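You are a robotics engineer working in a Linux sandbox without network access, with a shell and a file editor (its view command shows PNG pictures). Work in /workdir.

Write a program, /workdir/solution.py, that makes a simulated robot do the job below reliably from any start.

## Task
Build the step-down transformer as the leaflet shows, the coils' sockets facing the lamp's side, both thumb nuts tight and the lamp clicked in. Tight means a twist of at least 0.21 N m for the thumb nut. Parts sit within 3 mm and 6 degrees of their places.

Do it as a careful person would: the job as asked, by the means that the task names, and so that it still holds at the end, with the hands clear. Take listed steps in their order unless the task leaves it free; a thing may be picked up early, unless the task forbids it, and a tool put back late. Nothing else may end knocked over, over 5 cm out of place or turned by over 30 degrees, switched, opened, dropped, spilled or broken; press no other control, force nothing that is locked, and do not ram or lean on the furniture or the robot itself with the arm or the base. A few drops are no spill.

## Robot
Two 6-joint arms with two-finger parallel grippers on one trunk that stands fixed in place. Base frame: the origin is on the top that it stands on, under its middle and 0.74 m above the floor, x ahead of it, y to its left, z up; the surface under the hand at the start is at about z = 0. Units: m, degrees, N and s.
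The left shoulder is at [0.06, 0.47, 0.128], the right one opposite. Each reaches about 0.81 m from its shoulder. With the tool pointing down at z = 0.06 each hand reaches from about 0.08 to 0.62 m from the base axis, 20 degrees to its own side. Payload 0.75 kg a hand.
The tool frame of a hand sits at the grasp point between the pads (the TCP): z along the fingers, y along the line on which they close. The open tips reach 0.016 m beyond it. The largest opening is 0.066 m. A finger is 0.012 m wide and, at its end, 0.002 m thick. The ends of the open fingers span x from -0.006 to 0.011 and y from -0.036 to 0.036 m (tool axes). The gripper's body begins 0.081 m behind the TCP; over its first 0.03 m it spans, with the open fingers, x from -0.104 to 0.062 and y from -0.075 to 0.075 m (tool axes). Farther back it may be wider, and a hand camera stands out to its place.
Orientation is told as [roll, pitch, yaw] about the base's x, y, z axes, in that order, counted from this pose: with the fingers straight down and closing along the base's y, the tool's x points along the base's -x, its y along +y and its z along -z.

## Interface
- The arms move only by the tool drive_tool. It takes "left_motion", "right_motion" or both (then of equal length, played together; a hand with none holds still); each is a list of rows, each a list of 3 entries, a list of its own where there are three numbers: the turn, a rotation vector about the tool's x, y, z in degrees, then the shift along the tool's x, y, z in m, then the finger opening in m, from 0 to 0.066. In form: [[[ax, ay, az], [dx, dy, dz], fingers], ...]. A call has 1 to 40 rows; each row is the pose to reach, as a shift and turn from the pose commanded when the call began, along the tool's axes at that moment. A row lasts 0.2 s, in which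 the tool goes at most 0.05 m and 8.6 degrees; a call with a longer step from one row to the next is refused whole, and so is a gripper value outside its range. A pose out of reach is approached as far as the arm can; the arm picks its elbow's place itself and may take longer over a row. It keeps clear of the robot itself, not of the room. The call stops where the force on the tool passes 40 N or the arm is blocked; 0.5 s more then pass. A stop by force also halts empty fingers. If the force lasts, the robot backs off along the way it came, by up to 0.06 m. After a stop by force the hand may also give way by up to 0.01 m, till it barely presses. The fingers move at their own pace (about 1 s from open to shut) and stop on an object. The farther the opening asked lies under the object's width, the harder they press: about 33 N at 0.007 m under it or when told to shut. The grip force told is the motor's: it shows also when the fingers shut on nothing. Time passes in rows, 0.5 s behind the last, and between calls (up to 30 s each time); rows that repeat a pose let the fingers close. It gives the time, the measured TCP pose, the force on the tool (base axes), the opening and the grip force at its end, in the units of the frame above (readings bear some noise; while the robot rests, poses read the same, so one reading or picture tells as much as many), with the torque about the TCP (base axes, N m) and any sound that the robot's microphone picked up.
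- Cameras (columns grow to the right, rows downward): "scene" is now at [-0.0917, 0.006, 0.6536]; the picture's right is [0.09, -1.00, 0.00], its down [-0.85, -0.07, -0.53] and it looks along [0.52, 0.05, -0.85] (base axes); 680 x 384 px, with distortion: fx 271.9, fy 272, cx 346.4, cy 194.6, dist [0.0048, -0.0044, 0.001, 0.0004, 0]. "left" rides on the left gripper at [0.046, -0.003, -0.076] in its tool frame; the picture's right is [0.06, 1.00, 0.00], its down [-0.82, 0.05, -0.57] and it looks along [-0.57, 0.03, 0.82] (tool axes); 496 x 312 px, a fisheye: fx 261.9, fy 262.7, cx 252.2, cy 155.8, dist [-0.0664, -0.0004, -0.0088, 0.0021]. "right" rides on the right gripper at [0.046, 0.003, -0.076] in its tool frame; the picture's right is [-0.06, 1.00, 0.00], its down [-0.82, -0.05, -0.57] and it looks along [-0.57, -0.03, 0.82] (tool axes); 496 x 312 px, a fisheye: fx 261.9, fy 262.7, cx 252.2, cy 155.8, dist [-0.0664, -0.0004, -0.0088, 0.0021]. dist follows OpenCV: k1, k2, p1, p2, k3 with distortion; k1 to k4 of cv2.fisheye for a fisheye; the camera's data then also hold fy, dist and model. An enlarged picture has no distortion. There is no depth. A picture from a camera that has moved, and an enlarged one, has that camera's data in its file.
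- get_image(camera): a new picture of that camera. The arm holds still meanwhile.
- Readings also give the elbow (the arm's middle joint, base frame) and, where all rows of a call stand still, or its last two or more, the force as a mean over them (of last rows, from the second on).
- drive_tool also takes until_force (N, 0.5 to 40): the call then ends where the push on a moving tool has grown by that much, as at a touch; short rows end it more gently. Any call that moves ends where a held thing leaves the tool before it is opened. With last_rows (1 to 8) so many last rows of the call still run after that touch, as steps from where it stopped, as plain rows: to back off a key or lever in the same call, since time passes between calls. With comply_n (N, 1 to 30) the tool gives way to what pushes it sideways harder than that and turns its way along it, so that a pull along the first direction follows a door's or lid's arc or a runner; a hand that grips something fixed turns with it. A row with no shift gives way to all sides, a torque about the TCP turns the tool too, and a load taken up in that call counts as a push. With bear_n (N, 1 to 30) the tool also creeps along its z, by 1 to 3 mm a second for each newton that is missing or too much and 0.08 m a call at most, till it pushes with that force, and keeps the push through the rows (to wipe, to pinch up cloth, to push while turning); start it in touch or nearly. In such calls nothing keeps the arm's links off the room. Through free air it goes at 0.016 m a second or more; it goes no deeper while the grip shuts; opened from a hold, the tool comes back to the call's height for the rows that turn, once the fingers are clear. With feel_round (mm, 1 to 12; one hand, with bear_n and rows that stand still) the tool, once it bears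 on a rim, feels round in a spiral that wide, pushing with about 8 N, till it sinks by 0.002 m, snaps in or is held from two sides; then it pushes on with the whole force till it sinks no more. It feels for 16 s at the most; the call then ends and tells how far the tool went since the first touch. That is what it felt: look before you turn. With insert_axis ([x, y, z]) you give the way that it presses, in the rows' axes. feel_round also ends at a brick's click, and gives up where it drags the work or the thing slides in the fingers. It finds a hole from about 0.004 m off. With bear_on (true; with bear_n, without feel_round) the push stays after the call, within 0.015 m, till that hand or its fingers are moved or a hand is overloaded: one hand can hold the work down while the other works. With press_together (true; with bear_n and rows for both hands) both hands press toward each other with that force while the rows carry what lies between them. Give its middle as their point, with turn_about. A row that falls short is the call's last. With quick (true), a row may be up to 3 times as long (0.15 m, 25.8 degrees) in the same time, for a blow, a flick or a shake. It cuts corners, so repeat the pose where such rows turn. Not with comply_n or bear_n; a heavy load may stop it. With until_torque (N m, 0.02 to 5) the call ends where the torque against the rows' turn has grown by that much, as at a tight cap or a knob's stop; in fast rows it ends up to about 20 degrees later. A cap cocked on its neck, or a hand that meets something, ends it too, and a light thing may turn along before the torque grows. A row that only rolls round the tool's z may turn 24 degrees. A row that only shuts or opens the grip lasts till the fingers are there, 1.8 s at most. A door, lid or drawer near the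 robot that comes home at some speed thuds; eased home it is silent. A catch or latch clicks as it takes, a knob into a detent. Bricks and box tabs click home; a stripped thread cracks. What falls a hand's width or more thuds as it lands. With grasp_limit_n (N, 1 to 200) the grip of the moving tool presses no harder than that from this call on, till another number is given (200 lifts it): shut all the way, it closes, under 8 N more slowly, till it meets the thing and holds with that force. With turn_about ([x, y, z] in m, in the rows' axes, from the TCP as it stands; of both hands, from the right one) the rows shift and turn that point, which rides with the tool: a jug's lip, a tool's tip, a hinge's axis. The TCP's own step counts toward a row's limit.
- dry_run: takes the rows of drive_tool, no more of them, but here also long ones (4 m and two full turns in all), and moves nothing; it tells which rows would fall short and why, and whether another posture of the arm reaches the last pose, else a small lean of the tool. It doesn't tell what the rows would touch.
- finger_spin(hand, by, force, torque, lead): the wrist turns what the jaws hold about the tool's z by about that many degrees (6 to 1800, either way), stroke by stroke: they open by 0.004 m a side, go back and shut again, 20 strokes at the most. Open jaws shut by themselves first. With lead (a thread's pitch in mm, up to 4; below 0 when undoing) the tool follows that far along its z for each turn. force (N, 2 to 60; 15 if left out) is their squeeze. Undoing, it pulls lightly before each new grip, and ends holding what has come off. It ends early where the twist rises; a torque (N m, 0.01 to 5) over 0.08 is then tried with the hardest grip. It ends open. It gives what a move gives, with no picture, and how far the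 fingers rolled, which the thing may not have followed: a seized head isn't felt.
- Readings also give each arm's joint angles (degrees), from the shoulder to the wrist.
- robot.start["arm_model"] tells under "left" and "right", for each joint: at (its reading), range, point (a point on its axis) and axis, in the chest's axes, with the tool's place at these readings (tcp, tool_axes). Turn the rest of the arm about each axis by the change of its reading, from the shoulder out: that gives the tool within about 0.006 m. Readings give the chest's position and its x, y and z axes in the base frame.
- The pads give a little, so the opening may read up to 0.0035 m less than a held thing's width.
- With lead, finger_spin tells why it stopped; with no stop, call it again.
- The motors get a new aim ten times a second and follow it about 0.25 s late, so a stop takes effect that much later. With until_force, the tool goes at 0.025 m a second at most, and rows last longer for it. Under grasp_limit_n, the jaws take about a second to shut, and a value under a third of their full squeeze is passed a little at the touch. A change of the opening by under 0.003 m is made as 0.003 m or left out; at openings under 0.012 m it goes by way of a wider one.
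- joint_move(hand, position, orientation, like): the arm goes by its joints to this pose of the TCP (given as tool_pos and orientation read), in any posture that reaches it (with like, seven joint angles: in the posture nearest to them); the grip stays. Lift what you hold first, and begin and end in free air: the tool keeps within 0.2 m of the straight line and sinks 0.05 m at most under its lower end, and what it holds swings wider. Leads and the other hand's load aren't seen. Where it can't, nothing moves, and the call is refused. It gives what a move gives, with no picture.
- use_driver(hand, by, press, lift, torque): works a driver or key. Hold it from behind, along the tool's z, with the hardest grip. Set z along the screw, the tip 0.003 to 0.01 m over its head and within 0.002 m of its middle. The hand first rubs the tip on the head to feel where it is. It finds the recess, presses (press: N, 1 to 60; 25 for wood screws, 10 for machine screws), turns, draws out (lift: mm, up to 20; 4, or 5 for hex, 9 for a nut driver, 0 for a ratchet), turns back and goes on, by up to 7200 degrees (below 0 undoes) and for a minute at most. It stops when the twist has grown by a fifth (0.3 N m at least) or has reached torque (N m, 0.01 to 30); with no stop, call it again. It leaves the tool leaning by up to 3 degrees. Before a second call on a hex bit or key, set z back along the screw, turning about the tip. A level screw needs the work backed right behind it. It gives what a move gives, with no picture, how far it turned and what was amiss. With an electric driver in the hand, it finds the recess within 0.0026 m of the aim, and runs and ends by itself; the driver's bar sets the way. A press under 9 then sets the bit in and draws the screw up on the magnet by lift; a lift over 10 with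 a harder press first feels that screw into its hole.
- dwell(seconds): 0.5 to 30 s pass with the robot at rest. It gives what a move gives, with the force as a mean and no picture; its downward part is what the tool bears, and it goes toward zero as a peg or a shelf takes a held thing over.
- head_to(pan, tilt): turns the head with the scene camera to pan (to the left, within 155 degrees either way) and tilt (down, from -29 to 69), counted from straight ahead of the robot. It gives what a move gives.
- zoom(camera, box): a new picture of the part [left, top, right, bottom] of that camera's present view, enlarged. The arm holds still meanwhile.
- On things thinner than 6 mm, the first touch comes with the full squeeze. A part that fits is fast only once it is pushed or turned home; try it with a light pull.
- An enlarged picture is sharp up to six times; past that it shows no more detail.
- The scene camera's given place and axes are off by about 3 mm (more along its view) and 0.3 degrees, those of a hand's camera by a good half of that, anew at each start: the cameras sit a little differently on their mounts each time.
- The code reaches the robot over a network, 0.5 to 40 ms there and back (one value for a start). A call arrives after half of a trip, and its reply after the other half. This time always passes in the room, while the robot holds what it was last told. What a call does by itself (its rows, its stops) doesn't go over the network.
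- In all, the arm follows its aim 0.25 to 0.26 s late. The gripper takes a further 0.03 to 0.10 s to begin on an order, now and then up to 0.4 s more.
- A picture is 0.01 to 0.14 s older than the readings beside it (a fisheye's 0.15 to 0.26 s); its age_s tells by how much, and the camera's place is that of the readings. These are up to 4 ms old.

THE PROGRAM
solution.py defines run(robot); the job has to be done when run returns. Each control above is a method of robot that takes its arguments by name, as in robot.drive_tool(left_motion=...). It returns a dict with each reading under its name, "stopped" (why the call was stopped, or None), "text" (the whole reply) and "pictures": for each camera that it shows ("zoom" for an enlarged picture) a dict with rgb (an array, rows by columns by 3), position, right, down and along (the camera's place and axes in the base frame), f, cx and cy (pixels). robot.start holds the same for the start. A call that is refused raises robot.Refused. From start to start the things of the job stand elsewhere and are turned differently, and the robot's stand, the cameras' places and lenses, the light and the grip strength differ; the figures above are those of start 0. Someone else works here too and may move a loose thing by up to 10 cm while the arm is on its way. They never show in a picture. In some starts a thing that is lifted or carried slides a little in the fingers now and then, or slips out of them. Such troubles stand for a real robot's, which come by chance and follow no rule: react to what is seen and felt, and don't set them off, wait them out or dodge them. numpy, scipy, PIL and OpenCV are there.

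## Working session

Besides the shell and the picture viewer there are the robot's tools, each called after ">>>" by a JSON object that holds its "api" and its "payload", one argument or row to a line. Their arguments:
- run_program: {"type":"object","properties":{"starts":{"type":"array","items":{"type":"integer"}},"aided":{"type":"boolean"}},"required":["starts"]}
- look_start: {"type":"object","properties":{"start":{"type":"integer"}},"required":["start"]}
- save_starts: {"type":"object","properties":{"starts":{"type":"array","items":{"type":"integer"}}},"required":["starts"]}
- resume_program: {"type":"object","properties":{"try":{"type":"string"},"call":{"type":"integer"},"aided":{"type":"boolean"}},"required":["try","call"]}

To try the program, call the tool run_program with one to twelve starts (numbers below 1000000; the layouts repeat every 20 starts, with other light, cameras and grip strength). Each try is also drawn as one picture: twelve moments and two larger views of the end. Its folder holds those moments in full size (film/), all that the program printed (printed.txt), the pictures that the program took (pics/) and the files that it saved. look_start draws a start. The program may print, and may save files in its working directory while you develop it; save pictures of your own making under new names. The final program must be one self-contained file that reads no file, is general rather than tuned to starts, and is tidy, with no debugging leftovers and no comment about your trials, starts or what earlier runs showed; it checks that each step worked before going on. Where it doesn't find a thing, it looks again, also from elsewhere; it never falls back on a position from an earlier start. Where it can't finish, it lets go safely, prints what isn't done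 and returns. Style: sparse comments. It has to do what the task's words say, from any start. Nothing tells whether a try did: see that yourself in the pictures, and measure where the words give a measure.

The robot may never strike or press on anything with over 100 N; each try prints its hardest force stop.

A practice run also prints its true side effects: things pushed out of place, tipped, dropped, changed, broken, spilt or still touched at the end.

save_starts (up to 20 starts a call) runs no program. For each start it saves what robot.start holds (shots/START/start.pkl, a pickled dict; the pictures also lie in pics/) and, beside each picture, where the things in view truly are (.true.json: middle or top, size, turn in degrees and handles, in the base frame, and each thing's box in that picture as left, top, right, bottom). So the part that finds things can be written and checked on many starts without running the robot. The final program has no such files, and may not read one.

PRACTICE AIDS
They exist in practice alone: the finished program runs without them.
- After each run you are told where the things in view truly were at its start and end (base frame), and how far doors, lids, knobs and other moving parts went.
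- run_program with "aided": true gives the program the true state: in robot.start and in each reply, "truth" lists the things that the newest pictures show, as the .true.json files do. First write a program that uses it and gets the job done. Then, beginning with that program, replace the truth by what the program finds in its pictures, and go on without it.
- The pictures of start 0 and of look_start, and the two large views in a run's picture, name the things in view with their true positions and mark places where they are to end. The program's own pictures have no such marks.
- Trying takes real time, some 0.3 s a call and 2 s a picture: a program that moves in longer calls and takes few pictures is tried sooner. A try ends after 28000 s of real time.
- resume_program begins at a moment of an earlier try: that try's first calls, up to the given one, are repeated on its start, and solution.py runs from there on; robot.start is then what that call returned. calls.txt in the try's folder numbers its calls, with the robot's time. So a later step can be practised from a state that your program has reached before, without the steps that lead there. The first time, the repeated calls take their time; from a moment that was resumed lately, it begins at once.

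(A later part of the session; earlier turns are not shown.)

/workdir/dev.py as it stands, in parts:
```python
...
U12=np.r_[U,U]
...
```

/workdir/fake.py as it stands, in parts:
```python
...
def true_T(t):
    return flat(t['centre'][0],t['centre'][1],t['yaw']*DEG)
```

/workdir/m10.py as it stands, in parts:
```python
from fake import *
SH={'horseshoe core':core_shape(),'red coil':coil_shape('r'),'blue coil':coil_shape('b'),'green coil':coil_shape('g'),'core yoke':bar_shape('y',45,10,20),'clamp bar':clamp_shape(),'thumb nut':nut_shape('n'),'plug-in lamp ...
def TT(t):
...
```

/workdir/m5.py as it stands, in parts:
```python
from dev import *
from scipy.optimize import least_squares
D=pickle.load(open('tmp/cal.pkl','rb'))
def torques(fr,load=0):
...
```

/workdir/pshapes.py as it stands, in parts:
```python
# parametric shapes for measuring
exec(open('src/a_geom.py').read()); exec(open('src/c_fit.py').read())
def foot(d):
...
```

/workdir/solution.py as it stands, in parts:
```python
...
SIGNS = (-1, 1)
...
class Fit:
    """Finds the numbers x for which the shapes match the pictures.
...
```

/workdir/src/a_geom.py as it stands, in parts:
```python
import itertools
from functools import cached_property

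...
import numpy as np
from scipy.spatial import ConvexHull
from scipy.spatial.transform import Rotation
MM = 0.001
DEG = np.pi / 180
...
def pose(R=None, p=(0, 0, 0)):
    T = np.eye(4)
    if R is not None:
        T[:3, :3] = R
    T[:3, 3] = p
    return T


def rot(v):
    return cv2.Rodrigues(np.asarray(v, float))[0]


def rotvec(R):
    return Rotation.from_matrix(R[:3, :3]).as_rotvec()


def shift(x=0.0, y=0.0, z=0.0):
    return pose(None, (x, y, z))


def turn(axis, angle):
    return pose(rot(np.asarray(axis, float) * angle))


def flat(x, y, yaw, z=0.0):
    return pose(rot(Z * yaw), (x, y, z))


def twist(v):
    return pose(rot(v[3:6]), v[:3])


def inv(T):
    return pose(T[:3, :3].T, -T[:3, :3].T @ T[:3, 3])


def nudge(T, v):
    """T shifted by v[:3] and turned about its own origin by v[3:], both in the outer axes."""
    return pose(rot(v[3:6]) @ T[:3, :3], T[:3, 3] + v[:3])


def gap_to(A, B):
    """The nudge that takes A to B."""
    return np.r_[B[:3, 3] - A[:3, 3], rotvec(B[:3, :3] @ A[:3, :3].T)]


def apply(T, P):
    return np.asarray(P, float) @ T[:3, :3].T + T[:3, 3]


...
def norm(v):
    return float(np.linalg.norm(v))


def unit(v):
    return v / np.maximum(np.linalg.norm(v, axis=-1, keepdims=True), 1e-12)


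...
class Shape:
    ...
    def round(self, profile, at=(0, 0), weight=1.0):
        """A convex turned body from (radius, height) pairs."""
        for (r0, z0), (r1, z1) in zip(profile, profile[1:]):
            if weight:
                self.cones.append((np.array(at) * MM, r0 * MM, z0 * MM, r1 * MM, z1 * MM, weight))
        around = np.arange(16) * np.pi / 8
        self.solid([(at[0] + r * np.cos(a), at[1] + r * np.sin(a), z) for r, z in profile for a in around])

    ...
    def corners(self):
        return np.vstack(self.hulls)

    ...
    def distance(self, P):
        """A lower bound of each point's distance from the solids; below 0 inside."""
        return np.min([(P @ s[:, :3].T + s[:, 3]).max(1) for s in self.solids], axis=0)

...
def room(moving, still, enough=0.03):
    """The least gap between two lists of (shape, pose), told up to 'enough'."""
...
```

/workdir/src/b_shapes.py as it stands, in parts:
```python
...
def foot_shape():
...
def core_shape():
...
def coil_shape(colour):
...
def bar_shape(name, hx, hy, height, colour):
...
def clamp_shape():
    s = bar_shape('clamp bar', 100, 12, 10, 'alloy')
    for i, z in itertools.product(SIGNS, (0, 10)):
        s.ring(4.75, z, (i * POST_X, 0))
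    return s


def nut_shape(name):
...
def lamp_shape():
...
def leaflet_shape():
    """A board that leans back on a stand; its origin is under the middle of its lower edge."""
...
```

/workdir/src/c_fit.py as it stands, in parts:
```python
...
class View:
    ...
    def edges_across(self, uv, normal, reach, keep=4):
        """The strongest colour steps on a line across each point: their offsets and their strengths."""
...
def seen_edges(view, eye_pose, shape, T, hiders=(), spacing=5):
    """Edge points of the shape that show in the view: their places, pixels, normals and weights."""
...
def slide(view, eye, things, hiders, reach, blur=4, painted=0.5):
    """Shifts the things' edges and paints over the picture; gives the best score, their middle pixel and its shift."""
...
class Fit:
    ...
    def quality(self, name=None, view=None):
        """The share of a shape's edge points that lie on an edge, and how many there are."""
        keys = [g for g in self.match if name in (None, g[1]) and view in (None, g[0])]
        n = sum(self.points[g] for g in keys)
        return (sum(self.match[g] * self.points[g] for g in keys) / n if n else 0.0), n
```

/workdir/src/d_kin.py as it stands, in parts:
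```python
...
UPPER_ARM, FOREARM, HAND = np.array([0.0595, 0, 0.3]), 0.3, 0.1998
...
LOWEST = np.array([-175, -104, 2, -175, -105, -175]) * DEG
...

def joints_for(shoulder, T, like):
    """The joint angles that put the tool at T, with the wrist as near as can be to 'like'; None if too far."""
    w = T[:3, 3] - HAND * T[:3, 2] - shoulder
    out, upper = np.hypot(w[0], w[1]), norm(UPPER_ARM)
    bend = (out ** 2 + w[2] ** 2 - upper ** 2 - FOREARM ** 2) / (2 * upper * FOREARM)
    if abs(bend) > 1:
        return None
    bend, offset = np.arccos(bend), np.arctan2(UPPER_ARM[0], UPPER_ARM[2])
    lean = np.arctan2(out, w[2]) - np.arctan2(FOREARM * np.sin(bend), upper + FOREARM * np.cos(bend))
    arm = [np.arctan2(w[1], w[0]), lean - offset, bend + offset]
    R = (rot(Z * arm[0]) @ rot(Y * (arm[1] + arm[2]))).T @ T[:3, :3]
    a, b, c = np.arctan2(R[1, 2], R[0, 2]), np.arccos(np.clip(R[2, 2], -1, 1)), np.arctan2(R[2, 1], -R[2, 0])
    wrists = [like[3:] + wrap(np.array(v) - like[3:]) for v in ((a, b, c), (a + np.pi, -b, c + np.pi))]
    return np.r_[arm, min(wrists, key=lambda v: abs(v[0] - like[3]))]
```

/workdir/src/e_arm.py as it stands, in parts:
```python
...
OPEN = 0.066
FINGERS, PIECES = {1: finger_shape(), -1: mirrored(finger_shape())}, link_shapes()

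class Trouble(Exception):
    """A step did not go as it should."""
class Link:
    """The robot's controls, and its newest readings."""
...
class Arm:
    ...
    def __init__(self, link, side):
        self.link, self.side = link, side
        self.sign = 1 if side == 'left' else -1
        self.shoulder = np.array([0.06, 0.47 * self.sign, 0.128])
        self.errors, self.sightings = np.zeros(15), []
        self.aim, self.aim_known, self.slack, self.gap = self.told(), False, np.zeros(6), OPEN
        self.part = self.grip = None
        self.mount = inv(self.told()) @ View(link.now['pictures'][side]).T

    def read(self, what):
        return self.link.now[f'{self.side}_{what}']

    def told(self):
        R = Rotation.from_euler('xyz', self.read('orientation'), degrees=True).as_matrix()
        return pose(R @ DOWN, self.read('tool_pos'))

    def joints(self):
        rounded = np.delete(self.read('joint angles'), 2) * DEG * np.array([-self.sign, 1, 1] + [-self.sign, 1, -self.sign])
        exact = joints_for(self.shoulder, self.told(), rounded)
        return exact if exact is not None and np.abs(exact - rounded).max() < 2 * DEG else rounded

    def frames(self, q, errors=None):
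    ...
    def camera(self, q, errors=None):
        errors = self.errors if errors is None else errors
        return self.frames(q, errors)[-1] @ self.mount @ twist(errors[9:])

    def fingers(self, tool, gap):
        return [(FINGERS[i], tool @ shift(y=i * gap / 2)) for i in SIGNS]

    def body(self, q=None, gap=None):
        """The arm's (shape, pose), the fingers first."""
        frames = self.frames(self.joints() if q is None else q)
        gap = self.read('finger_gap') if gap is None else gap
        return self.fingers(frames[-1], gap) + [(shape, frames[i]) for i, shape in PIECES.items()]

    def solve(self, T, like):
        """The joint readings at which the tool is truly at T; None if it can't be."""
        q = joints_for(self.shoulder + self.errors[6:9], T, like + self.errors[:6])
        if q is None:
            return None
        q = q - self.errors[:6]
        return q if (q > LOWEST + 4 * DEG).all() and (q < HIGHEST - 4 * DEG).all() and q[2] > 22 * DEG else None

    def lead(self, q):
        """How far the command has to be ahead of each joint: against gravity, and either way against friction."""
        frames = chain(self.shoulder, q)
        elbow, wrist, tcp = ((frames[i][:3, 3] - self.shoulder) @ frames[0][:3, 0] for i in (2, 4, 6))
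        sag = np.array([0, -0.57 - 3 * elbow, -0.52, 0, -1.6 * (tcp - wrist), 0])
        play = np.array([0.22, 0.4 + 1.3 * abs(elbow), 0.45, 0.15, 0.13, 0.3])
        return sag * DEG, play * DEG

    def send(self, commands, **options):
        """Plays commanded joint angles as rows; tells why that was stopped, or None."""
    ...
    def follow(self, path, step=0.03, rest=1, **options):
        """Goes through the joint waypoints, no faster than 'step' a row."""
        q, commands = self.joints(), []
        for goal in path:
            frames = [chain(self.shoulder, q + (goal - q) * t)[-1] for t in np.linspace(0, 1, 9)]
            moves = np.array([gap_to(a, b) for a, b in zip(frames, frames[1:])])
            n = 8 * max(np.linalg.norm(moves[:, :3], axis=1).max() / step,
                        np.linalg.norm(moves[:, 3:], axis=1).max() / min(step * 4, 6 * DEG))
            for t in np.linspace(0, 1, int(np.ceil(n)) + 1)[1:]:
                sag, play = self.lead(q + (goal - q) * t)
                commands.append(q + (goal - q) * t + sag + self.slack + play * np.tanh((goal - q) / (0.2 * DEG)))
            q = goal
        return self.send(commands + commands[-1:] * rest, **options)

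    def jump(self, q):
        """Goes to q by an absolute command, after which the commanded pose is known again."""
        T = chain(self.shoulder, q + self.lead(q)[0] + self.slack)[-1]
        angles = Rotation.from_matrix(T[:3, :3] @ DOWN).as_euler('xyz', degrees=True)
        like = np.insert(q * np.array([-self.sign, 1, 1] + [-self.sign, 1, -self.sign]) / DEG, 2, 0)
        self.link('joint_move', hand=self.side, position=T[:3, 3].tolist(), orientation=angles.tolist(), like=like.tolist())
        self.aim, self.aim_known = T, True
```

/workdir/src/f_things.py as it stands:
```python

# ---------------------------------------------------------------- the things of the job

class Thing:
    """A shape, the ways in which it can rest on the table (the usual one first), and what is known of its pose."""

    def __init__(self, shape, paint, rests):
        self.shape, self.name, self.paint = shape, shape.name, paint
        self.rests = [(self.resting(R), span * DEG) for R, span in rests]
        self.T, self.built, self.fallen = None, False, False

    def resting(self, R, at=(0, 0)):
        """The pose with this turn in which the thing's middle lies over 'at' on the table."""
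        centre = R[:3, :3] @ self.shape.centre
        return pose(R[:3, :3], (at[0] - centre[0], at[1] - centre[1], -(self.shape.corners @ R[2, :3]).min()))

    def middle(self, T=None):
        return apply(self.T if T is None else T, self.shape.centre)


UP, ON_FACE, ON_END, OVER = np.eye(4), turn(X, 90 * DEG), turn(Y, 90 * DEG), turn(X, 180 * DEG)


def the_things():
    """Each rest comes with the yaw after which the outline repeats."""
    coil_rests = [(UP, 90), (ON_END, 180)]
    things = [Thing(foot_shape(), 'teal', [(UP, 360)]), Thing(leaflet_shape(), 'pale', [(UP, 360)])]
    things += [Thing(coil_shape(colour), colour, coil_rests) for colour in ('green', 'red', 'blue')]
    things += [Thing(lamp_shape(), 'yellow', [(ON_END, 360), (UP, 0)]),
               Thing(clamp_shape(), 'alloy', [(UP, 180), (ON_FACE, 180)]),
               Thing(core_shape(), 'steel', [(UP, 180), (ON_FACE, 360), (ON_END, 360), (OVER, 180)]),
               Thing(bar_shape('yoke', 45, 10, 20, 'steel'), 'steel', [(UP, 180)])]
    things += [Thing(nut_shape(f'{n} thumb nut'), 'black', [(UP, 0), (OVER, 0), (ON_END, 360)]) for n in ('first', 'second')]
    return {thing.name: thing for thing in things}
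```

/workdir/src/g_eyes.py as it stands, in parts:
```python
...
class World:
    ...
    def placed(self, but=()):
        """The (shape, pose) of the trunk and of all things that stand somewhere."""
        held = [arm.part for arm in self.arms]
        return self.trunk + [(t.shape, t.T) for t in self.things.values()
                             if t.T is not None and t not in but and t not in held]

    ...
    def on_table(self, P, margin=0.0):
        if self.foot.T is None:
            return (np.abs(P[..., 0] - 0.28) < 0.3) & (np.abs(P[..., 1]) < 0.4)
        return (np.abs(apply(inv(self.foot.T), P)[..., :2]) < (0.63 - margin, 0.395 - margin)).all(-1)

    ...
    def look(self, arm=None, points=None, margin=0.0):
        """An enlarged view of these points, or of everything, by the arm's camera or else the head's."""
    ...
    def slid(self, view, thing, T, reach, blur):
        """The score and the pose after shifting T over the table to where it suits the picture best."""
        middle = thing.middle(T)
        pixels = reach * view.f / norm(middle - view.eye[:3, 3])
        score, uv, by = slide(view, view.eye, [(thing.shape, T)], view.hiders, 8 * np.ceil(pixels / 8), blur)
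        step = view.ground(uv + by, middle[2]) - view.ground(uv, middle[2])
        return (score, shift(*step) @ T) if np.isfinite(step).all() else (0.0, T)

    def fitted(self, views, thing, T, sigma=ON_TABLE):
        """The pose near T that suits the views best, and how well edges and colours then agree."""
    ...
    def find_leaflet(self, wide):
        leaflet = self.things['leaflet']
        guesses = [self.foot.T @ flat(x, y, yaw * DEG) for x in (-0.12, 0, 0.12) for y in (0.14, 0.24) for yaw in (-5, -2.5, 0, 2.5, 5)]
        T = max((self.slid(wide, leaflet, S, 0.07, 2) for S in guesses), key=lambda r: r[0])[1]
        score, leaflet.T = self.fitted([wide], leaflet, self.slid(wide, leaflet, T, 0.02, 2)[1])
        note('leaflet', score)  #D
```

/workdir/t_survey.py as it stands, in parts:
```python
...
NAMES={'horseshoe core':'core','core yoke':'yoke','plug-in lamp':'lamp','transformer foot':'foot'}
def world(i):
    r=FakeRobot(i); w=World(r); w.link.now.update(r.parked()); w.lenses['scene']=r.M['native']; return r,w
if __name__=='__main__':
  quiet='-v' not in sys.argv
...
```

```bash
cd /workdir
python3 - <<'E'
s=open('src/d_kin.py').read()
a=s.index("LOWEST"); b=s.index("DOWN =")
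s=s[:a]+'''LOWEST = np.array([-150, -100, 19, -125, 8, -173]) * DEG
HIGHEST = np.array([150, 68, 170, 125, 123, 173]) * DEG
'''+s[b:]
a=s.index("def joints_for")
s=s[:a]+'''def joints_for(shoulder, T):
    """The joint angles that put the tool at T, for one pose or many; NaN where it is too far."""
    w = T[..., :3, 3] - HAND * T[..., :3, 2] - shoulder
    out, up, upper = np.hypot(w[..., 0], w[..., 1]), w[..., 2], norm(UPPER_ARM)
    bend = (out ** 2 + up ** 2 - upper ** 2 - FOREARM ** 2) / (2 * upper * FOREARM)
    bend, offset = np.arccos(np.where(np.abs(bend) < 1, bend, np.nan)), np.arctan2(UPPER_ARM[0], UPPER_ARM[2])
    lean = np.arctan2(out, up) - np.arctan2(FOREARM * np.sin(bend), upper + FOREARM * np.cos(bend))
    swing = np.arctan2(w[..., 1], w[..., 0])
    c, s, cp, sp = (f(a)[..., None] for a in (swing, lean + bend) for f in (np.cos, np.sin))
    ahead, y = c * T[..., 0, :3] + s * T[..., 1, :3], c * T[..., 1, :3] - s * T[..., 0, :3]
    x, z = cp * ahead - sp * T[..., 2, :3], sp * ahead + cp * T[..., 2, :3]
    return np.stack([swing, lean - offset, bend + offset, np.arctan2(y[..., 2], x[..., 2]),
                     np.arccos(np.clip(z[..., 2], -1, 1)), np.arctan2(z[..., 1], -z[..., 0])], -1)


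def strain(q):
    """A cost that grows toward the ends of the joints' ranges, and is infinite close to them."""
    spare = np.nan_to_num(np.minimum(q - LOWEST, HIGHEST - q), nan=-1) / DEG
    cost = (np.clip(1 - spare / (15, 12, 24, 40, 20, 25), 0, 1) ** 2).sum(-1)
    return np.where((spare > (3, 3, 6, 8, 4, 8)).all(-1), 2 * cost, np.inf)
'''
open('src/d_kin.py','w').write(s)

s=open('src/e_arm.py').read()
s=s.replace('''        rounded = np.delete(self.read('joint angles'), 2) * DEG * np.array([-self.sign, 1, 1] + [-self.sign, 1, -self.sign])
        exact = joints_for(self.shoulder, self.told(), rounded)
        return exact if exact is not None and np.abs(exact - rounded).max() < 2 * DEG else rounded
''','''        rounded = np.delete(self.read('joint angles'), 2) * DEG * self.senses
        exact = joints_for(self.shoulder, self.told())
        return exact if (np.abs(exact - rounded) < 2 * DEG).all() else rounded
''')
s=s.replace("        self.errors, self.sightings","        self.senses = np.array([-self.sign, 1, 1, -self.sign, 1, -self.sign])\n        self.errors, self.sightings")
s=s.replace("like = np.insert(q * np.array([-self.sign, 1, 1] + [-self.sign, 1, -self.sign]) / DEG, 2, 0)","like = np.insert(q * self.senses / DEG, 2, 0)")
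a=s.index("    def solve(self"); b=s.index("    def lead(")
s=s[:a]+'''    def solve(self, T):
        """The joint readings at which the tool is truly at T; NaN where it can't be."""
        q = joints_for(self.shoulder + self.errors[6:9], T) - self.errors[:6]
        return np.where(((q > LOWEST) & (q < HIGHEST)).all(-1, keepdims=True), q, np.nan)

    def learn(self, eye, cov):
        """Takes in where the camera was seen to be, and reckons the arm's errors anew."""
        def misses(x):
            gaps = [white @ offset_of(inv(seen) @ self.camera(q, x * ARM_ERRORS)) for q, seen, white in self.sightings]
            return np.concatenate(gaps + [x])

        white = np.linalg.inv(np.linalg.cholesky(cov + np.diag([0.4 * MM] * 3 + [0.1 * DEG] * 3) ** 2))
        self.sightings.append((self.joints(), eye, white))
        self.errors = least_squares(misses, self.errors / ARM_ERRORS, loss='soft_l1', f_scale=2).x * ARM_ERRORS

'''+s[b:]
s=s.replace("FINGERS, PIECES =","""PARKED = np.array([0, -30, 107, 0, 103, 0]) * DEG
# How far off the joints' zeros, the shoulder's place and the camera's seat may be.
ARM_ERRORS = np.r_[np.array([0.6, 0.6, 0.6, 2.5, 2.5, 4]) * DEG, np.array([8, 5, 2, 1.5, 1.5, 3]) * MM, [0.25 * DEG] * 3]
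FINGERS, PIECES =""")
s+='''
    def line(self, T, start=None):
        """Joint waypoints on the straight way to the tool pose T."""
        start = self.tool() if start is None else start
        way = gap_to(start, T)
        n = int(max(norm(way[:3]) / 0.008, norm(way[3:]) / (3 * DEG))) + 1
        path = self.solve(np.array([nudge(start, way * (i + 1) / n) for i in range(n)]))
        if np.isnan(path).any():
            raise Trouble(f'the {self.side} arm does not reach that far')
        return list(path)

    def settle(self, T, within=0.8 * MM, angle=0.5 * DEG, tries=6):
        """Corrects the command joint by joint till the tool rests at T. Tells whether it does."""
        goal = self.line(T)[-1]
        sag, play = self.lead(goal)
        for left in range(tries, -1, -1):
            miss = gap_to(self.tool(), T)
            note('settle', miss / U)  #D
            if norm(miss[:2]) < within and abs(miss[2]) < 1.6 * within and norm(miss[3:]) < angle:
                return True
            if left:
                behind = goal - self.joints()
                way = np.sign(behind) * (np.abs(behind) > np.array([0.04, 0.05, 0.06, 0.12, 0.12, 0.15]) * DEG)
                command = goal + sag + self.slack + way * play
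                self.check(self.send([command]))
                lag = command - self.joints() - sag
                self.slack = np.where(way != 0, self.slack + 0.7 * (lag - way * play - self.slack),
                                      np.clip(self.slack, lag - play, lag + play))
        return False

    def check(self, stopped):
        if stopped:
            raise Trouble(f'the {self.side} arm was stopped: {stopped}')

    def set_gap(self, gap):
        self.gap = gap
        self.link('drive_tool', **{f'{self.side}_motion': [[[0, 0, 0], [0, 0, 0], float(gap)]]})
'''
s=s.replace("        q, commands = self.joints(), []\n        for goal in path:","        q, commands = self.joints(), []\n        for goal in path:")
open('src/e_arm.py','w').write(s)

s=open('src/a_geom.py').read()
s=s.replace("import itertools\n","import heapq\nimport itertools\n").replace("from scipy.spatial import ConvexHull","from scipy.optimize import least_squares\nfrom scipy.spatial import ConvexHull")
s=s.replace('''def inv(T):''','''def offset_of(T):
    return np.r_[T[:3, 3], rotvec(T)]


def inv(T):''')
open('src/a_geom.py','w').write(s)

s=open('src/g_eyes.py').read()
s=s.replace('''        score, leaflet.T = self.fitted([wide], leaflet, self.slid(wide, leaflet, T, 0.02, 2)[1])
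''','''        close = self.look(None, apply(T, [(-0.21, 0, 0), (0.21, 0, 0), (0, 0.07, 0.12)]), 0.03)
        turned = [self.slid(close, leaflet, T @ turn(Z, yaw * DEG), 0.02, 2) for yaw in np.arange(-3, 3.1, 0.75)]
        score, leaflet.T = self.fitted([close], leaflet, max(turned, key=lambda r: r[0])[1])
''')
s+='''
    def sight_foot(self, arm):
        """Tells from a view of the foot where the arm's camera truly is."""
        things = [(t.shape, t.T) for t in self.things.values() if t is self.foot or t.built]
        unsure = len(arm.sightings) < 2
        view = self.look(arm, apply(self.foot.T, self.foot.shape.corners), 0.04 if unsure else 0.015)
        q, best = arm.joints(), (-1.0, None)
        for roll in range(-10, 11, 2) if not arm.sightings else (-1.5, 0, 1.5):
            eye = arm.camera(q, arm.errors + np.eye(15)[5] * roll * DEG)
            score, uv, by = slide(view, eye, things, view.hiders, 64 if unsure else 40, 6, 0)
            a, b = (unit(np.r_[(p - view.c) / view.f, 1]) for p in (uv, uv + by))
            best = max(best, (score, eye @ pose(rot(np.cross(b, a)))), key=lambda r: r[0])
        eye, own = best[1], [(shape, inv(view.eye) @ T) for shape, T in arm.body()]

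        def scene(x):
            return [(view, eye @ twist(x), things, self.placed() + [(s, eye @ twist(x) @ T) for s, T in own])]

        fit = Fit(scene, [0.01] * 3 + [3 * DEG] * 3, reaches=(10, 7, 5, 3, 2.5))
        edges, points = fit.quality()
        note('sight', arm.side, edges, points, gap_to(view.eye, eye @ twist(fit.x)) / U)  #D
        snap('sight', view, things, eye @ twist(fit.x))  #D
        if edges > 0.6 and points > 120:
            arm.learn(eye @ twist(fit.x), fit.cov)
'''
open('src/g_eyes.py','w').write(s)

s=open('src/f_things.py').read()
s='''

# ---------------------------------------------------------------- the things of the job

TIP = 0.016
UP, ON_FACE, ON_END, OVER = np.eye(4), turn(X, 90 * DEG), turn(Y, 90 * DEG), turn(X, 180 * DEG)


class Thing:
    """A shape, the ways in which it can rest on the table, and what is known of its pose.

    The usual rest comes first; each has the yaw after which its outline repeats."""

    def __init__(self, shape, paint, rests):
        self.shape, self.name, self.paint = shape, shape.name, paint
        self.rests = [(self.resting(R), span * DEG) for R, span in rests]
        self.T, self.built, self.fallen = None, False, False

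    def resting(self, R, at=(0, 0)):
        """The pose with this turn in which the thing's middle lies over 'at' on the table."""
        centre = R[:3, :3] @ self.shape.centre
        return pose(R[:3, :3], (at[0] - centre[0], at[1] - centre[1], -(self.shape.corners @ R[2, :3]).min()))

    def middle(self, T=None):
        return apply(self.T if T is None else T, self.shape.centre)


class Grasp:
    """The tool's pose on a part, the width between the pads, and the way back that frees the fingers."""

    def __init__(self, shape, point, closing, approach, depth, width, cost):
        R = np.column_stack([np.cross(closing, approach), closing, approach])
        self.T, self.width, self.cost = pose(R, point + (depth - TIP) * approach), width, cost
        if approach[2] < -0.55:
            lowest = apply(self.T, FINGERS[1].corners)[:, 2].min()
            self.T = self.T @ shift(z=min(0.0, (lowest - 0.0015) / -approach[2]))
        P = apply(inv(self.T), shape.skin)
        self.back = max(0.03, TIP + 0.012 - P[np.abs(P[:, 0]) < 0.014, 2].min())
        hand = [(FINGERS[i], self.T @ shift(y=i * (width / 2 + 0.003))) for i in SIGNS] + [(PIECES[6], self.T)]
        self.fits = room(hand, [(shape, UP)], 0.002) > 0.001


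class Part(Thing):
    """A thing to be built in. 'turns' leave it the same, and it slides 'depth' mm down into its place.

    A hold is (point, closing axis, how far the tips pass the point, width, cost), in mm."""

    def __init__(self, shape, paint, rests, turns, depth, holds):
        super().__init__(shape, paint, rests)
        self.turns, self.depth, self.holds = np.array(turns), depth * MM, holds

    @cached_property
    def grasps(self):
        found = [Grasp(self.shape, np.array(point) * MM, i * axis, rot(axis * a * DEG) @ -Z, depth * MM, width * MM, cost)
                 for point, axis, depth, width, cost in self.holds for i in SIGNS for a in range(0, 360, 15)]
        return [g for g in found if g.fits]


def the_things():
    half, round_about = [UP, turn(Z, np.pi)], [turn(Z, a * DEG) for a in range(0, 360, 15)]
    coil_rests = [(UP, 90), (ON_END, 180)]
    coil_holds = [((0, 0, z), axis, 8, 50, cost + more) for z, cost in ((36, 0), (20, 0.4)) for axis, more in ((Y, 0), (X, 0.6))]
    core_holds = [((i * 35, 0, 62), axis, 10, 20, cost) for i in SIGNS for axis, cost in ((Y, 0), (X, 0.5))]
    things = [Thing(foot_shape(), 'teal', [(UP, 360)]), Thing(leaflet_shape(), 'pale', [(UP, 360)]),
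              Thing(coil_shape('green'), 'green', coil_rests)]
    things += [Part(coil_shape(colour), colour, coil_rests, [UP], 56, coil_holds) for colour in ('red', 'blue')]
    things += [Part(lamp_shape(), 'yellow', [(ON_END, 360), (UP, 0)], round_about, 11, [((0, 0, 22), Y, 5, 27, 0)]),
               Part(clamp_shape(), 'alloy', [(UP, 180), (ON_FACE, 180)], half, 20,
                    [((x, 0, 5), Y, 4, 24, abs(x) / 40) for x in (0, -30, 30)]),
               Part(core_shape(), 'steel', [(UP, 180), (ON_FACE, 360), (ON_END, 360), (OVER, 180)], half, 12, core_holds),
               Part(bar_shape('yoke', 45, 10, 20, 'steel'), 'steel', [(UP, 180)], half, 0,
                    [((x, 0, 11), Y, 7, 20, abs(x) / 25) for x in (0, -15, 15)])]
    things += [Part(nut_shape(f'{n} thumb nut'), 'black', [(UP, 0), (OVER, 0), (ON_END, 360)], round_about, 10,
                    [((0, 0, 11), Y, 6, 29.5, 0)]) for n in ('first', 'second')]
    return {thing.name: thing for thing in things}
'''
open('src/f_things.py','w').write(s)
E
cat > src/h_plan.py <<'E'


# ---------------------------------------------------------------- planning

HAND_CORNERS = PIECES[6].corners[PIECES[6].corners[:, 2] > -0.14]
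RISE = 0.022


def around(world, arm, but=()):
    """All that the arm must keep off."""
    return world.placed(but) + [piece for other in world.arms if other is not arm for piece in other.body()]


def clearance(arm, q, gap, still, load=None, enough=0.03):
    """The room round the arm and its load (part, pose in the tool): to the things and itself, and to the table."""
    frames = arm.frames(q)
    moving = arm.fingers(frames[-1], gap) + [(PIECES[i], frames[i]) for i in (6, 4, 3, 2)]
    if load:
        moving.append((load[0].shape, frames[-1] @ load[1]))
    P, least = apply(frames[-1], HAND_CORNERS), enough
    for a, b in ((frames[1][:3, 3], frames[2][:3, 3]), (frames[2][:3, 3], frames[4][:3, 3])):
        t = np.clip((P - a) @ (b - a) / norm(b - a) ** 2, 0, 1)
        own = np.linalg.norm(P - a - t[:, None] * (b - a), axis=1).min() - 0.04
        least = min(least, own * 5)
    height = min((shape.corners @ T[2, :3]).min() + T[2, 3] - 2 * shape.pad for shape, T in moving)
    return room(moving, still, least), height


def lifted(arm, q, height):
    """The joints with the tool that much higher, and drawn in as far as that takes."""
    T = arm.tool(q)
    inward = unit((arm.shoulder - T[:3, 3]) * (1, 1, 0))
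    raised = arm.solve(np.array([shift(*(height * Z + d * inward)) @ T for d in np.arange(0, 0.2, 0.01)]))
    raised = raised[raised[:, 2] > 24 * DEG]
    return raised[0] if len(raised) else q


def route(world, arm, goal, gap, wanted=0.025):
    """Joint waypoints to the goal that keep clear of everything, as low as may be."""
    start, still = arm.joints(), around(world, arm)
    load = (arm.part, arm.grip) if arm.part else None
    ends = [(arm.tool(q), min(clearance(arm, q, gap, still, load, wanted))) for q in (start, goal)]
    known = {}

    def shortfall(a, b, bearable):
        key = a.tobytes(), b.tobytes()
        if key not in known:
            n, worst = int(np.abs((b - a) * (1, 1, 0.8, 0.5, 0.5, 0.25)).max() / (1.2 * DEG)) + 1, 0.0
            for i in sorted(range(1, n + 1), key=lambda i: -(i & -i)):
                q = a + (b - a) * i / n
                tool = arm.tool(q)
                need = min([wanted] + [c - 0.002 + 0.2 * norm(gap_to(T, tool) * (1, 1, 1, 0.1, 0.1, 0.1)) for T, c in ends])
                worst = max(worst, (need - min(clearance(arm, q, gap, still, load, wanted))) / max(need, 0.008))
                if worst > bearable:
                    break
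            known[key] = worst
        return known[key]

    def ways():
        heights = sorted(itertools.product((0, 0.03, 0.06, 0.1, 0.15, 0.2), repeat=2), key=sum)
        ups = [(lifted(arm, start, a), lifted(arm, goal, b)) for a, b in heights]
        yield from ([a, b] for a, b in ups)
        rng = np.random.default_rng(len(known))
        for _ in range(250):
            a, b = ups[rng.integers(len(ups))]
            between = a + (b - a) * rng.uniform(0, 1, 6)
            between = lifted(arm, between, rng.uniform(0, 0.15)) + (PARKED - between) * rng.uniform(0, 0.7) * (0, 1, 1, 1, 1, 0)
            yield [a, np.clip(between, LOWEST + 5 * DEG, HIGHEST - 5 * DEG), b]

    best, least = None, 0.6
    for k, via in enumerate(ways()):
        path, worst = [start] + via + [goal], 0.0
        for a, b in zip(path, path[1:]):
            worst = max(worst, shortfall(a, b, least)) if worst < least else worst
        if worst < least:
            best, least = path[1:], worst
        if least < 0.05 or (least < 0.3 and k > 70):
            break
    note('route', k, least, ends[0][1] / MM, ends[1][1] / MM)  #D
    if best is None:
        raise Trouble(f'no free way for the {arm.side} arm')
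    return best


class Site:
    """What it costs one arm to hold a part at one pose, for each of its turns and grasps. Room is checked on demand."""

    def __init__(self, arm, part, T, rise, still, allowed=None):
        self.arm, self.part, self.still = arm, part, still
        self.poses = T @ part.turns
        at = self.poses[:, None] @ np.array([g.T for g in part.grasps])
        back = at @ np.array([shift(z=-g.back) for g in part.grasps])
        self.q = arm.solve(np.array([at, back, shift(z=rise) @ at]))
        tilt = np.arccos(np.clip(-at[..., 2, 2], -1, 1))
        self.cost = strain(self.q).max(0) + np.where(tilt < 80 * DEG, (tilt / (40 * DEG)) ** 2, np.inf)
        self.cost += (at[..., 2, 1] / 0.2) ** 2 + (0 if allowed is None else np.where(allowed, 0, np.inf))
        self.gap = np.zeros(self.cost.shape)

    def sure(self, g):
        """Whether the cheapest turn for this grasp had been checked; it is checked now if not."""
        s = self.cost[:, g].argmin()
        if self.gap[s, g]:
            return True
        grasp, (at, back, up), penalties = self.part.grasps[g], self.q[:, s, g], {}

        def least(gap, qs, load=None):
            worst = 0.012
            for q in qs:
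                free, height = clearance(self.arm, q, gap, self.still, load, 0.012)
                worst = min(worst, free, 1.0 if height > 0.0005 else -1.0)
                if worst < 0.001:
                    break
            return worst

        for spare, cost in ((0.022, 0), (0.014, 0.15), (0.008, 0.6)):
            gap = min(OPEN, grasp.width + spare)
            free = least(gap, [at, (at + back) / 2, back])
            penalties[gap] = cost + ((0.012 - free) / 0.008) ** 2 if free > 0.001 else np.inf
            if penalties[gap] < 0.2 or free < -0.008:
                break
        self.gap[s, g] = min(penalties, key=penalties.get)
        self.cost[s, g] += min(penalties.values())
        if np.isfinite(self.cost[s, g]) and least(grasp.width, [(at + up) / 2, up]) < 0.002:
            self.cost[s, g] = np.inf
        return False

    def choice(self, g):
        s = self.cost[:, g].argmin()
        return self.poses[s], self.gap[s, g]


class Move:
    """One arm takes a part from one site to another."""

    def __init__(self, start, end):
        self.start, self.end, self.arm, self.part = start, end, start.arm, start.part
        self.own = np.array([g.cost for g in self.part.grasps])

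    def costs(self):
        return self.start.cost.min(0) + self.end.cost.min(0) + self.own

    def sure(self):
        self.g = int(self.costs().argmin())
        return self.start.sure(self.g) and self.end.sure(self.g)


def cheapest(plans):
    """Of plans (extra cost, moves), the cheapest whose moves all have room, with its cost; else None."""
    def total(i):
        return plans[i][0] + sum(move.costs().min() for move in plans[i][1])

    heap = sorted((total(i), i) for i in range(len(plans)))
    while heap and np.isfinite(heap[0][0]):
        cost, i = heapq.heappop(heap)
        if total(i) == cost and all(move.sure() for move in plans[i][1]):
            return cost, plans[i][1]
        heapq.heappush(heap, (total(i), i))
    return None


def free_spots(world, part):
    """Places on the table with room round the part, each with a cost for being tight or out of the way."""
    still, foot = world.placed([part]), world.foot.T[:2, 3]
    P = np.array([(x, y, 0.012) for x in np.arange(0.08, 0.45, 0.03) for y in np.arange(-0.33, 0.34, 0.03)])
    free = np.min([shape.distance(apply(inv(T), P)) for shape, T in still], axis=0) - min(part.shape.radius, 0.07)
    cost = 20 * np.clip(0.045 - free, 0, 1) + np.linalg.norm(P[:, :2] - foot, axis=1) + 3 * np.clip(P[:, 0] - foot[0], 0, 1)
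    order = [i for i in np.argsort(cost) if free[i] > 0.012 and world.on_table(P[i], 0.08)]
    return [(P[i, :2], cost[i]) for i in order[:70]]


def plan(world, part, goal, allowed=None, shunned=()):
    """The next move toward the goal, and whether it ends there. Where no hand can do it at once, it ends on the table."""
    still = {arm: around(world, arm, [part]) for arm in world.arms}
    starts = {arm: Site(arm, part, part.T, RISE, still[arm], [(arm, g) not in shunned for g in part.grasps]) for arm in still}
    ends = {arm: Site(arm, part, goal, part.depth + RISE, still[arm], allowed) for arm in still}
    direct = cheapest([(0, [Move(starts[arm], ends[arm])]) for arm in still])
    if direct and direct[0] < 4:
        return direct[1][0], True, direct[0]
    plans, round_part = [], len(part.turns) > 2
    rests = [UP] + [R for R, _ in part.rests[:1] if R[2, 2] < 0.9]
    for (at, cost), rest in itertools.product(free_spots(world, part), rests):
        for yaw in range(0, 1 if round_part and rest is UP else 360 // min(len(part.turns), 2 - round_part), 30):
            T = part.resting(turn(Z, yaw * DEG) @ rest, at)
            if part.shape.radius < 0.07 or room([(part.shape, T)], world.placed([part])) > 0.015:
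                stops = {arm: Site(arm, part, T, RISE, still[arm]) for arm in still}
                plans += [(2.5 + cost + 3 * (rest is UP and len(rests) > 1), [Move(starts[a], stops[a]), Move(stops[b], ends[b])])
                          for a in still for b in still]
    best = cheapest(plans)
    if direct and (not best or direct[0] < best[0]):
        return direct[1][0], True, direct[0]
    if not best:
        raise Trouble(f'no hand can bring the {part.name} to its place')
    note('second', describe(best[1][1]))  #D
    return best[1][0], False, best[0]
E
cat > z_dev.py <<'E'
import pickle, time, traceback
U=np.array([MM]*3+[DEG]*3); U12=np.r_[U,U]
np.set_printoptions(precision=1,suppress=True,linewidth=200)
DEV=dict(calls=0,log=None,n=0,t0=time.time())
def note(*a):
    if DEV['log'] is None: DEV['log']=open('log.txt','w')
    print(DEV['calls'],*[('%.2f'%x if isinstance(x,float) else x) for x in a],file=DEV['log'],flush=True)
def overlay(view,eye,things,hiders=(),scale=1,gamma=0.7):
    im=(255*(view.rgb[:,:,::-1]/255.)**gamma).astype('u1'); im=cv2.resize(im,None,fx=scale,fy=scale,interpolation=cv2.INTER_CUBIC)
    for s,T in things:
        P,uv,n,w=seen_edges(view,eye,s,T,list(things)+list(hiders))
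        if not len(P): continue
        off,st=view.edges_across(uv,n,2.5); hit=(st*(abs(off)<1.2)).max(1)
        for p,h in zip(uv,hit):
            q=((p+0.5)*scale-0.5)*8
            cv2.circle(im,(int(q[0]),int(q[1])),7,(0,255,0) if h>0.4 else (255,0,255),-1,cv2.LINE_AA,3)
    return im
def snap(tag,view,things,eye=None,hiders=None):
    DEV['n']+=1; im=overlay(view,view.eye if eye is None else eye,things,view.hiders if hiders is None else hiders)
    name='s%03d_%d_%s'%(DEV['n'],DEV['calls'],tag.replace(' ','_')); cv2.putText(im,name,(3,14),0,0.5,(255,255,0)); cv2.imwrite(name+'.jpg',im,[1,88])
def describe(m):
    g=m.part.grasps[m.g]; out=f'{m.arm.side} g{m.g} at{g.T[:3,3]/MM} y{g.T[:3,1]} z{g.T[:3,2]}'
    for s in(m.start,m.end):
        k=s.cost[:,m.g].argmin(); out+=f' | c{s.cost[k,m.g]:.1f} gap{s.gap[k,m.g]/MM:.0f} p{s.poses[k][:3,3]/MM} q{np.round(s.q[0,k,m.g]/DEG).astype(int)}'
    return out
_call=Link.__call__
def _counted(self,control,**a):
    r=_call(self,control,**a); DEV['calls']+=1
    if r.get('stopped'): note('STOPPED',control,r['stopped'])
    extra=[l for l in r.get('text','').split('\n') if l and not l.startswith(('t:','left','right','chest','head')) and 'times; it has' not in l]
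    if extra: note('TEXT',control,' / '.join(extra)[:700])
    if 'truth' in r: DEV.setdefault('truth',{}).update({t['name']+(str(i) if 'nut' in t['name'] else ''):t for i,t in enumerate(r['truth'])}); DEV['last']=r['truth']
    return r
Link.__call__=_counted
def truth(name):
    key={'core':'horseshoe core','yoke':'core yoke','lamp':'plug-in lamp','foot':'transformer foot'}.get(name,'thumb nut' if 'nut' in name else name)
    return [(np.array(t['centre'])/MM,t['yaw'],t['tilt']) for t in DEV.get('last',[]) if t['name']==key]
E
cat > t_plan.py <<'E'
from t_survey import *
src=open('z_dev.py').read(); exec(src[src.index('def describe'):src.index('_call=')],dev.__dict__)
HOME={'core':shift(0,.015,.016),'red coil':shift(-.035,.015,.036),'blue coil':shift(.035,.015,.036),'yoke':shift(0,.015,.092),'clamp bar':shift(0,.015,.112),'first thumb nut':shift(-.082,.015,.122),'second thumb nut':shift(.082,.015,.122),'lamp':shift(.06,-.037,.0164)}
def setup(i):
    r,w=world(i); tr=r.truth; nuts=sorted([t for t in tr if t['name']=='thumb nut'],key=lambda t:-t['centre'][1])
    for t in tr:
        n=NAMES.get(t['name'],t['name']); T=true_T(t)
        if n=='thumb nut': n=('first' if t is nuts[0] else 'second')+' thumb nut'
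        if n=='lamp': T=T@w.things[n].rests[0][0]
        if n=='leaflet': T=T@shift(y=-0.095)
        w.things[n].T=T
    if w.foot.T is None: w.foot.T=flat(.295,.05,-np.pi/2); w.things['leaflet'].T=flat(.48,0.02,-np.pi/2)
    return r,w
if __name__=='__main__':
  v='-v' in sys.argv
  if not v: dev.note=lambda *a:None
  for i in [int(a) for a in sys.argv[1:] if a!='-v']:
    r,w=setup(i); line=f'{i:2d}'; t0=time.time()
    for n,H in HOME.items():
        p=w.things[n]; allowed=[g.T[2,2]<-0.999 for g in p.grasps] if 'nut' in n else None; line+=f' | {n[:3]}'
        for k in range(3):
            try: m,final,c=plan(w,p,w.foot.T@H,allowed)
            except Trouble as e: line+=' FAIL'; break
            if v: print(n,final,'%.1f'%c,dev.describe(m))
            g=p.grasps[m.g]; tl=[np.degrees(np.arccos(np.clip(-(s.choice(m.g)[0]@g.T)[2,2],-1,1))) for s in(m.start,m.end)]
            line+=f' {m.arm.side[0].upper()}{c:.1f}'+('/%.0f'%max(tl) if max(tl)>1 else ''); p.T=m.end.choice(m.g)[0]
            if final: break
        p.T=w.foot.T@H
    print(line,'%.0fs'%(time.time()-t0),flush=True)
E
export OMP_NUM_THREADS=1; (python3 t_plan.py 0 1 2 3 4 5 6 7 8 9 > tmp/s1.txt 2>&1 & python3 t_plan.py 10 11 12 13 14 15 16 17 18 19 > tmp/s2.txt 2>&1; wait); cat tmp/s1.txt tmp/s2.txt
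```

```text
 0 | cor L0.0 | red L0.0 | blu R0.2 | yok R0.5/15 | cla L0.0 | fir L0.0 | sec R0.0 | lam L3.1/60 1s
 1 | cor L0.0 | red L0.0 | blu R0.4/15 | yok L0.5/15 | cla L0.0 | fir L0.1 | sec R1.2 | lam R2.7/45 1s
 2 | cor R0.0 | red L0.6/15 | blu R0.0 | yok R0.5 | cla L1.0/15 | fir R2.7 L0.0 | sec R0.0 | lam R3.1/60 1s
 3 | cor L0.0 | red L1.0 | blu R0.3/15 | yok L0.6/15 | cla L0.0 | fir R2.6 L0.0 | sec R0.0 | lam R2.7/45 1s
 4 | cor L0.3/15 | red R3.2/15 R0.2 | blu R0.0 | yok R0.1 | cla L1.0/15 | fir R2.7 L0.0 | sec R0.0 | lam R2.7/45 2s
 5 | cor L0.0 | red R0.3/15 | blu R0.0 | yok R0.1 | cla L0.0 | fir R2.6 L0.0 | sec R0.0 | lam R2.7/45 1s
 6 | cor L0.0 | red L0.0 | blu R0.0 | yok R0.1 | cla L0.4/15 | fir R3.6/15 L0.0 | sec R0.0 | lam R5.9 R2.9/45 9s
 7 | cor L0.0 | red L0.0 | blu R0.2 | yok L0.1 | cla L0.0 | fir R2.6 L0.0 | sec R0.0 | lam R5.4 L2.7/45 7s
 8 | cor L0.0 | red L0.0 | blu R0.8/15 | yok L0.1 | cla L0.0 | fir R2.8 L0.0 | sec R0.0 | lam L6.5/15 L2.7/45 9s
 9 | cor L0.0 | red L0.0 | blu R0.2 | yok R0.5/15 | cla L0.1 | fir R2.6 L0.0 | sec R0.0 | lam R2.7/45 1s
10 | cor L0.0 | red L0.1 | blu L0.2 | yok L0.1 | cla L0.0 | fir R2.6 L0.0 | sec R0.0 | lam R5.5 L2.9/45 8s
11 | cor L0.0 | red L0.0 | blu L0.2 | yok R0.5/15 | cla L0.0 | fir R2.6 L0.0 | sec R0.0 | lam R3.1/60 1s
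12 | cor L0.3/15 | red L0.3/15 | blu R0.0 | yok R0.1 | cla R0.3/15 | fir R2.7 L0.0 | sec R0.0 | lam R2.8/45 2s
13 | cor L0.0 | red R1.2/15 | blu R0.2 | yok R0.5/15 | cla L0.0 | fir L0.0 | sec R0.0 | lam L3.1/45 1s
14 | cor R0.0 | red L0.8/15 | blu R0.0 | yok R0.1 | cla L1.0/15 | fir R2.7 L0.0 | sec R0.0 | lam R2.7/45 1s
15 | cor L0.0 | red L0.0 | blu R0.0 | yok R0.1 | cla L0.0 | fir R2.7 L0.0 | sec R0.0 | lam L5.4 L2.7/45 11s
16 | cor L0.0 | red L0.0 | blu R0.4/15 | yok L0.1 | cla L0.1 | fir R2.7 L0.0 | sec R1.2 | lam L5.4 L2.7/45 9s
17 | cor R0.0 | red L0.6/15 | blu R0.0 | yok R0.3 | cla L1.0/15 | fir R2.7 L0.0 | sec R0.0 | lam R2.8/45 1s
18 | cor L0.0 | red L0.0 | blu R0.3/15 | yok R0.5/15 | cla L0.0 | fir R2.7 L0.0 | sec R0.0 | lam L3.1/45 1s
19 | cor L0.0 | red L0.0 | blu R0.3/15 | yok R0.5/15 | cla L0.0 | fir R2.6 L0.0 | sec R0.0 | lam R4.4/60 9s
```

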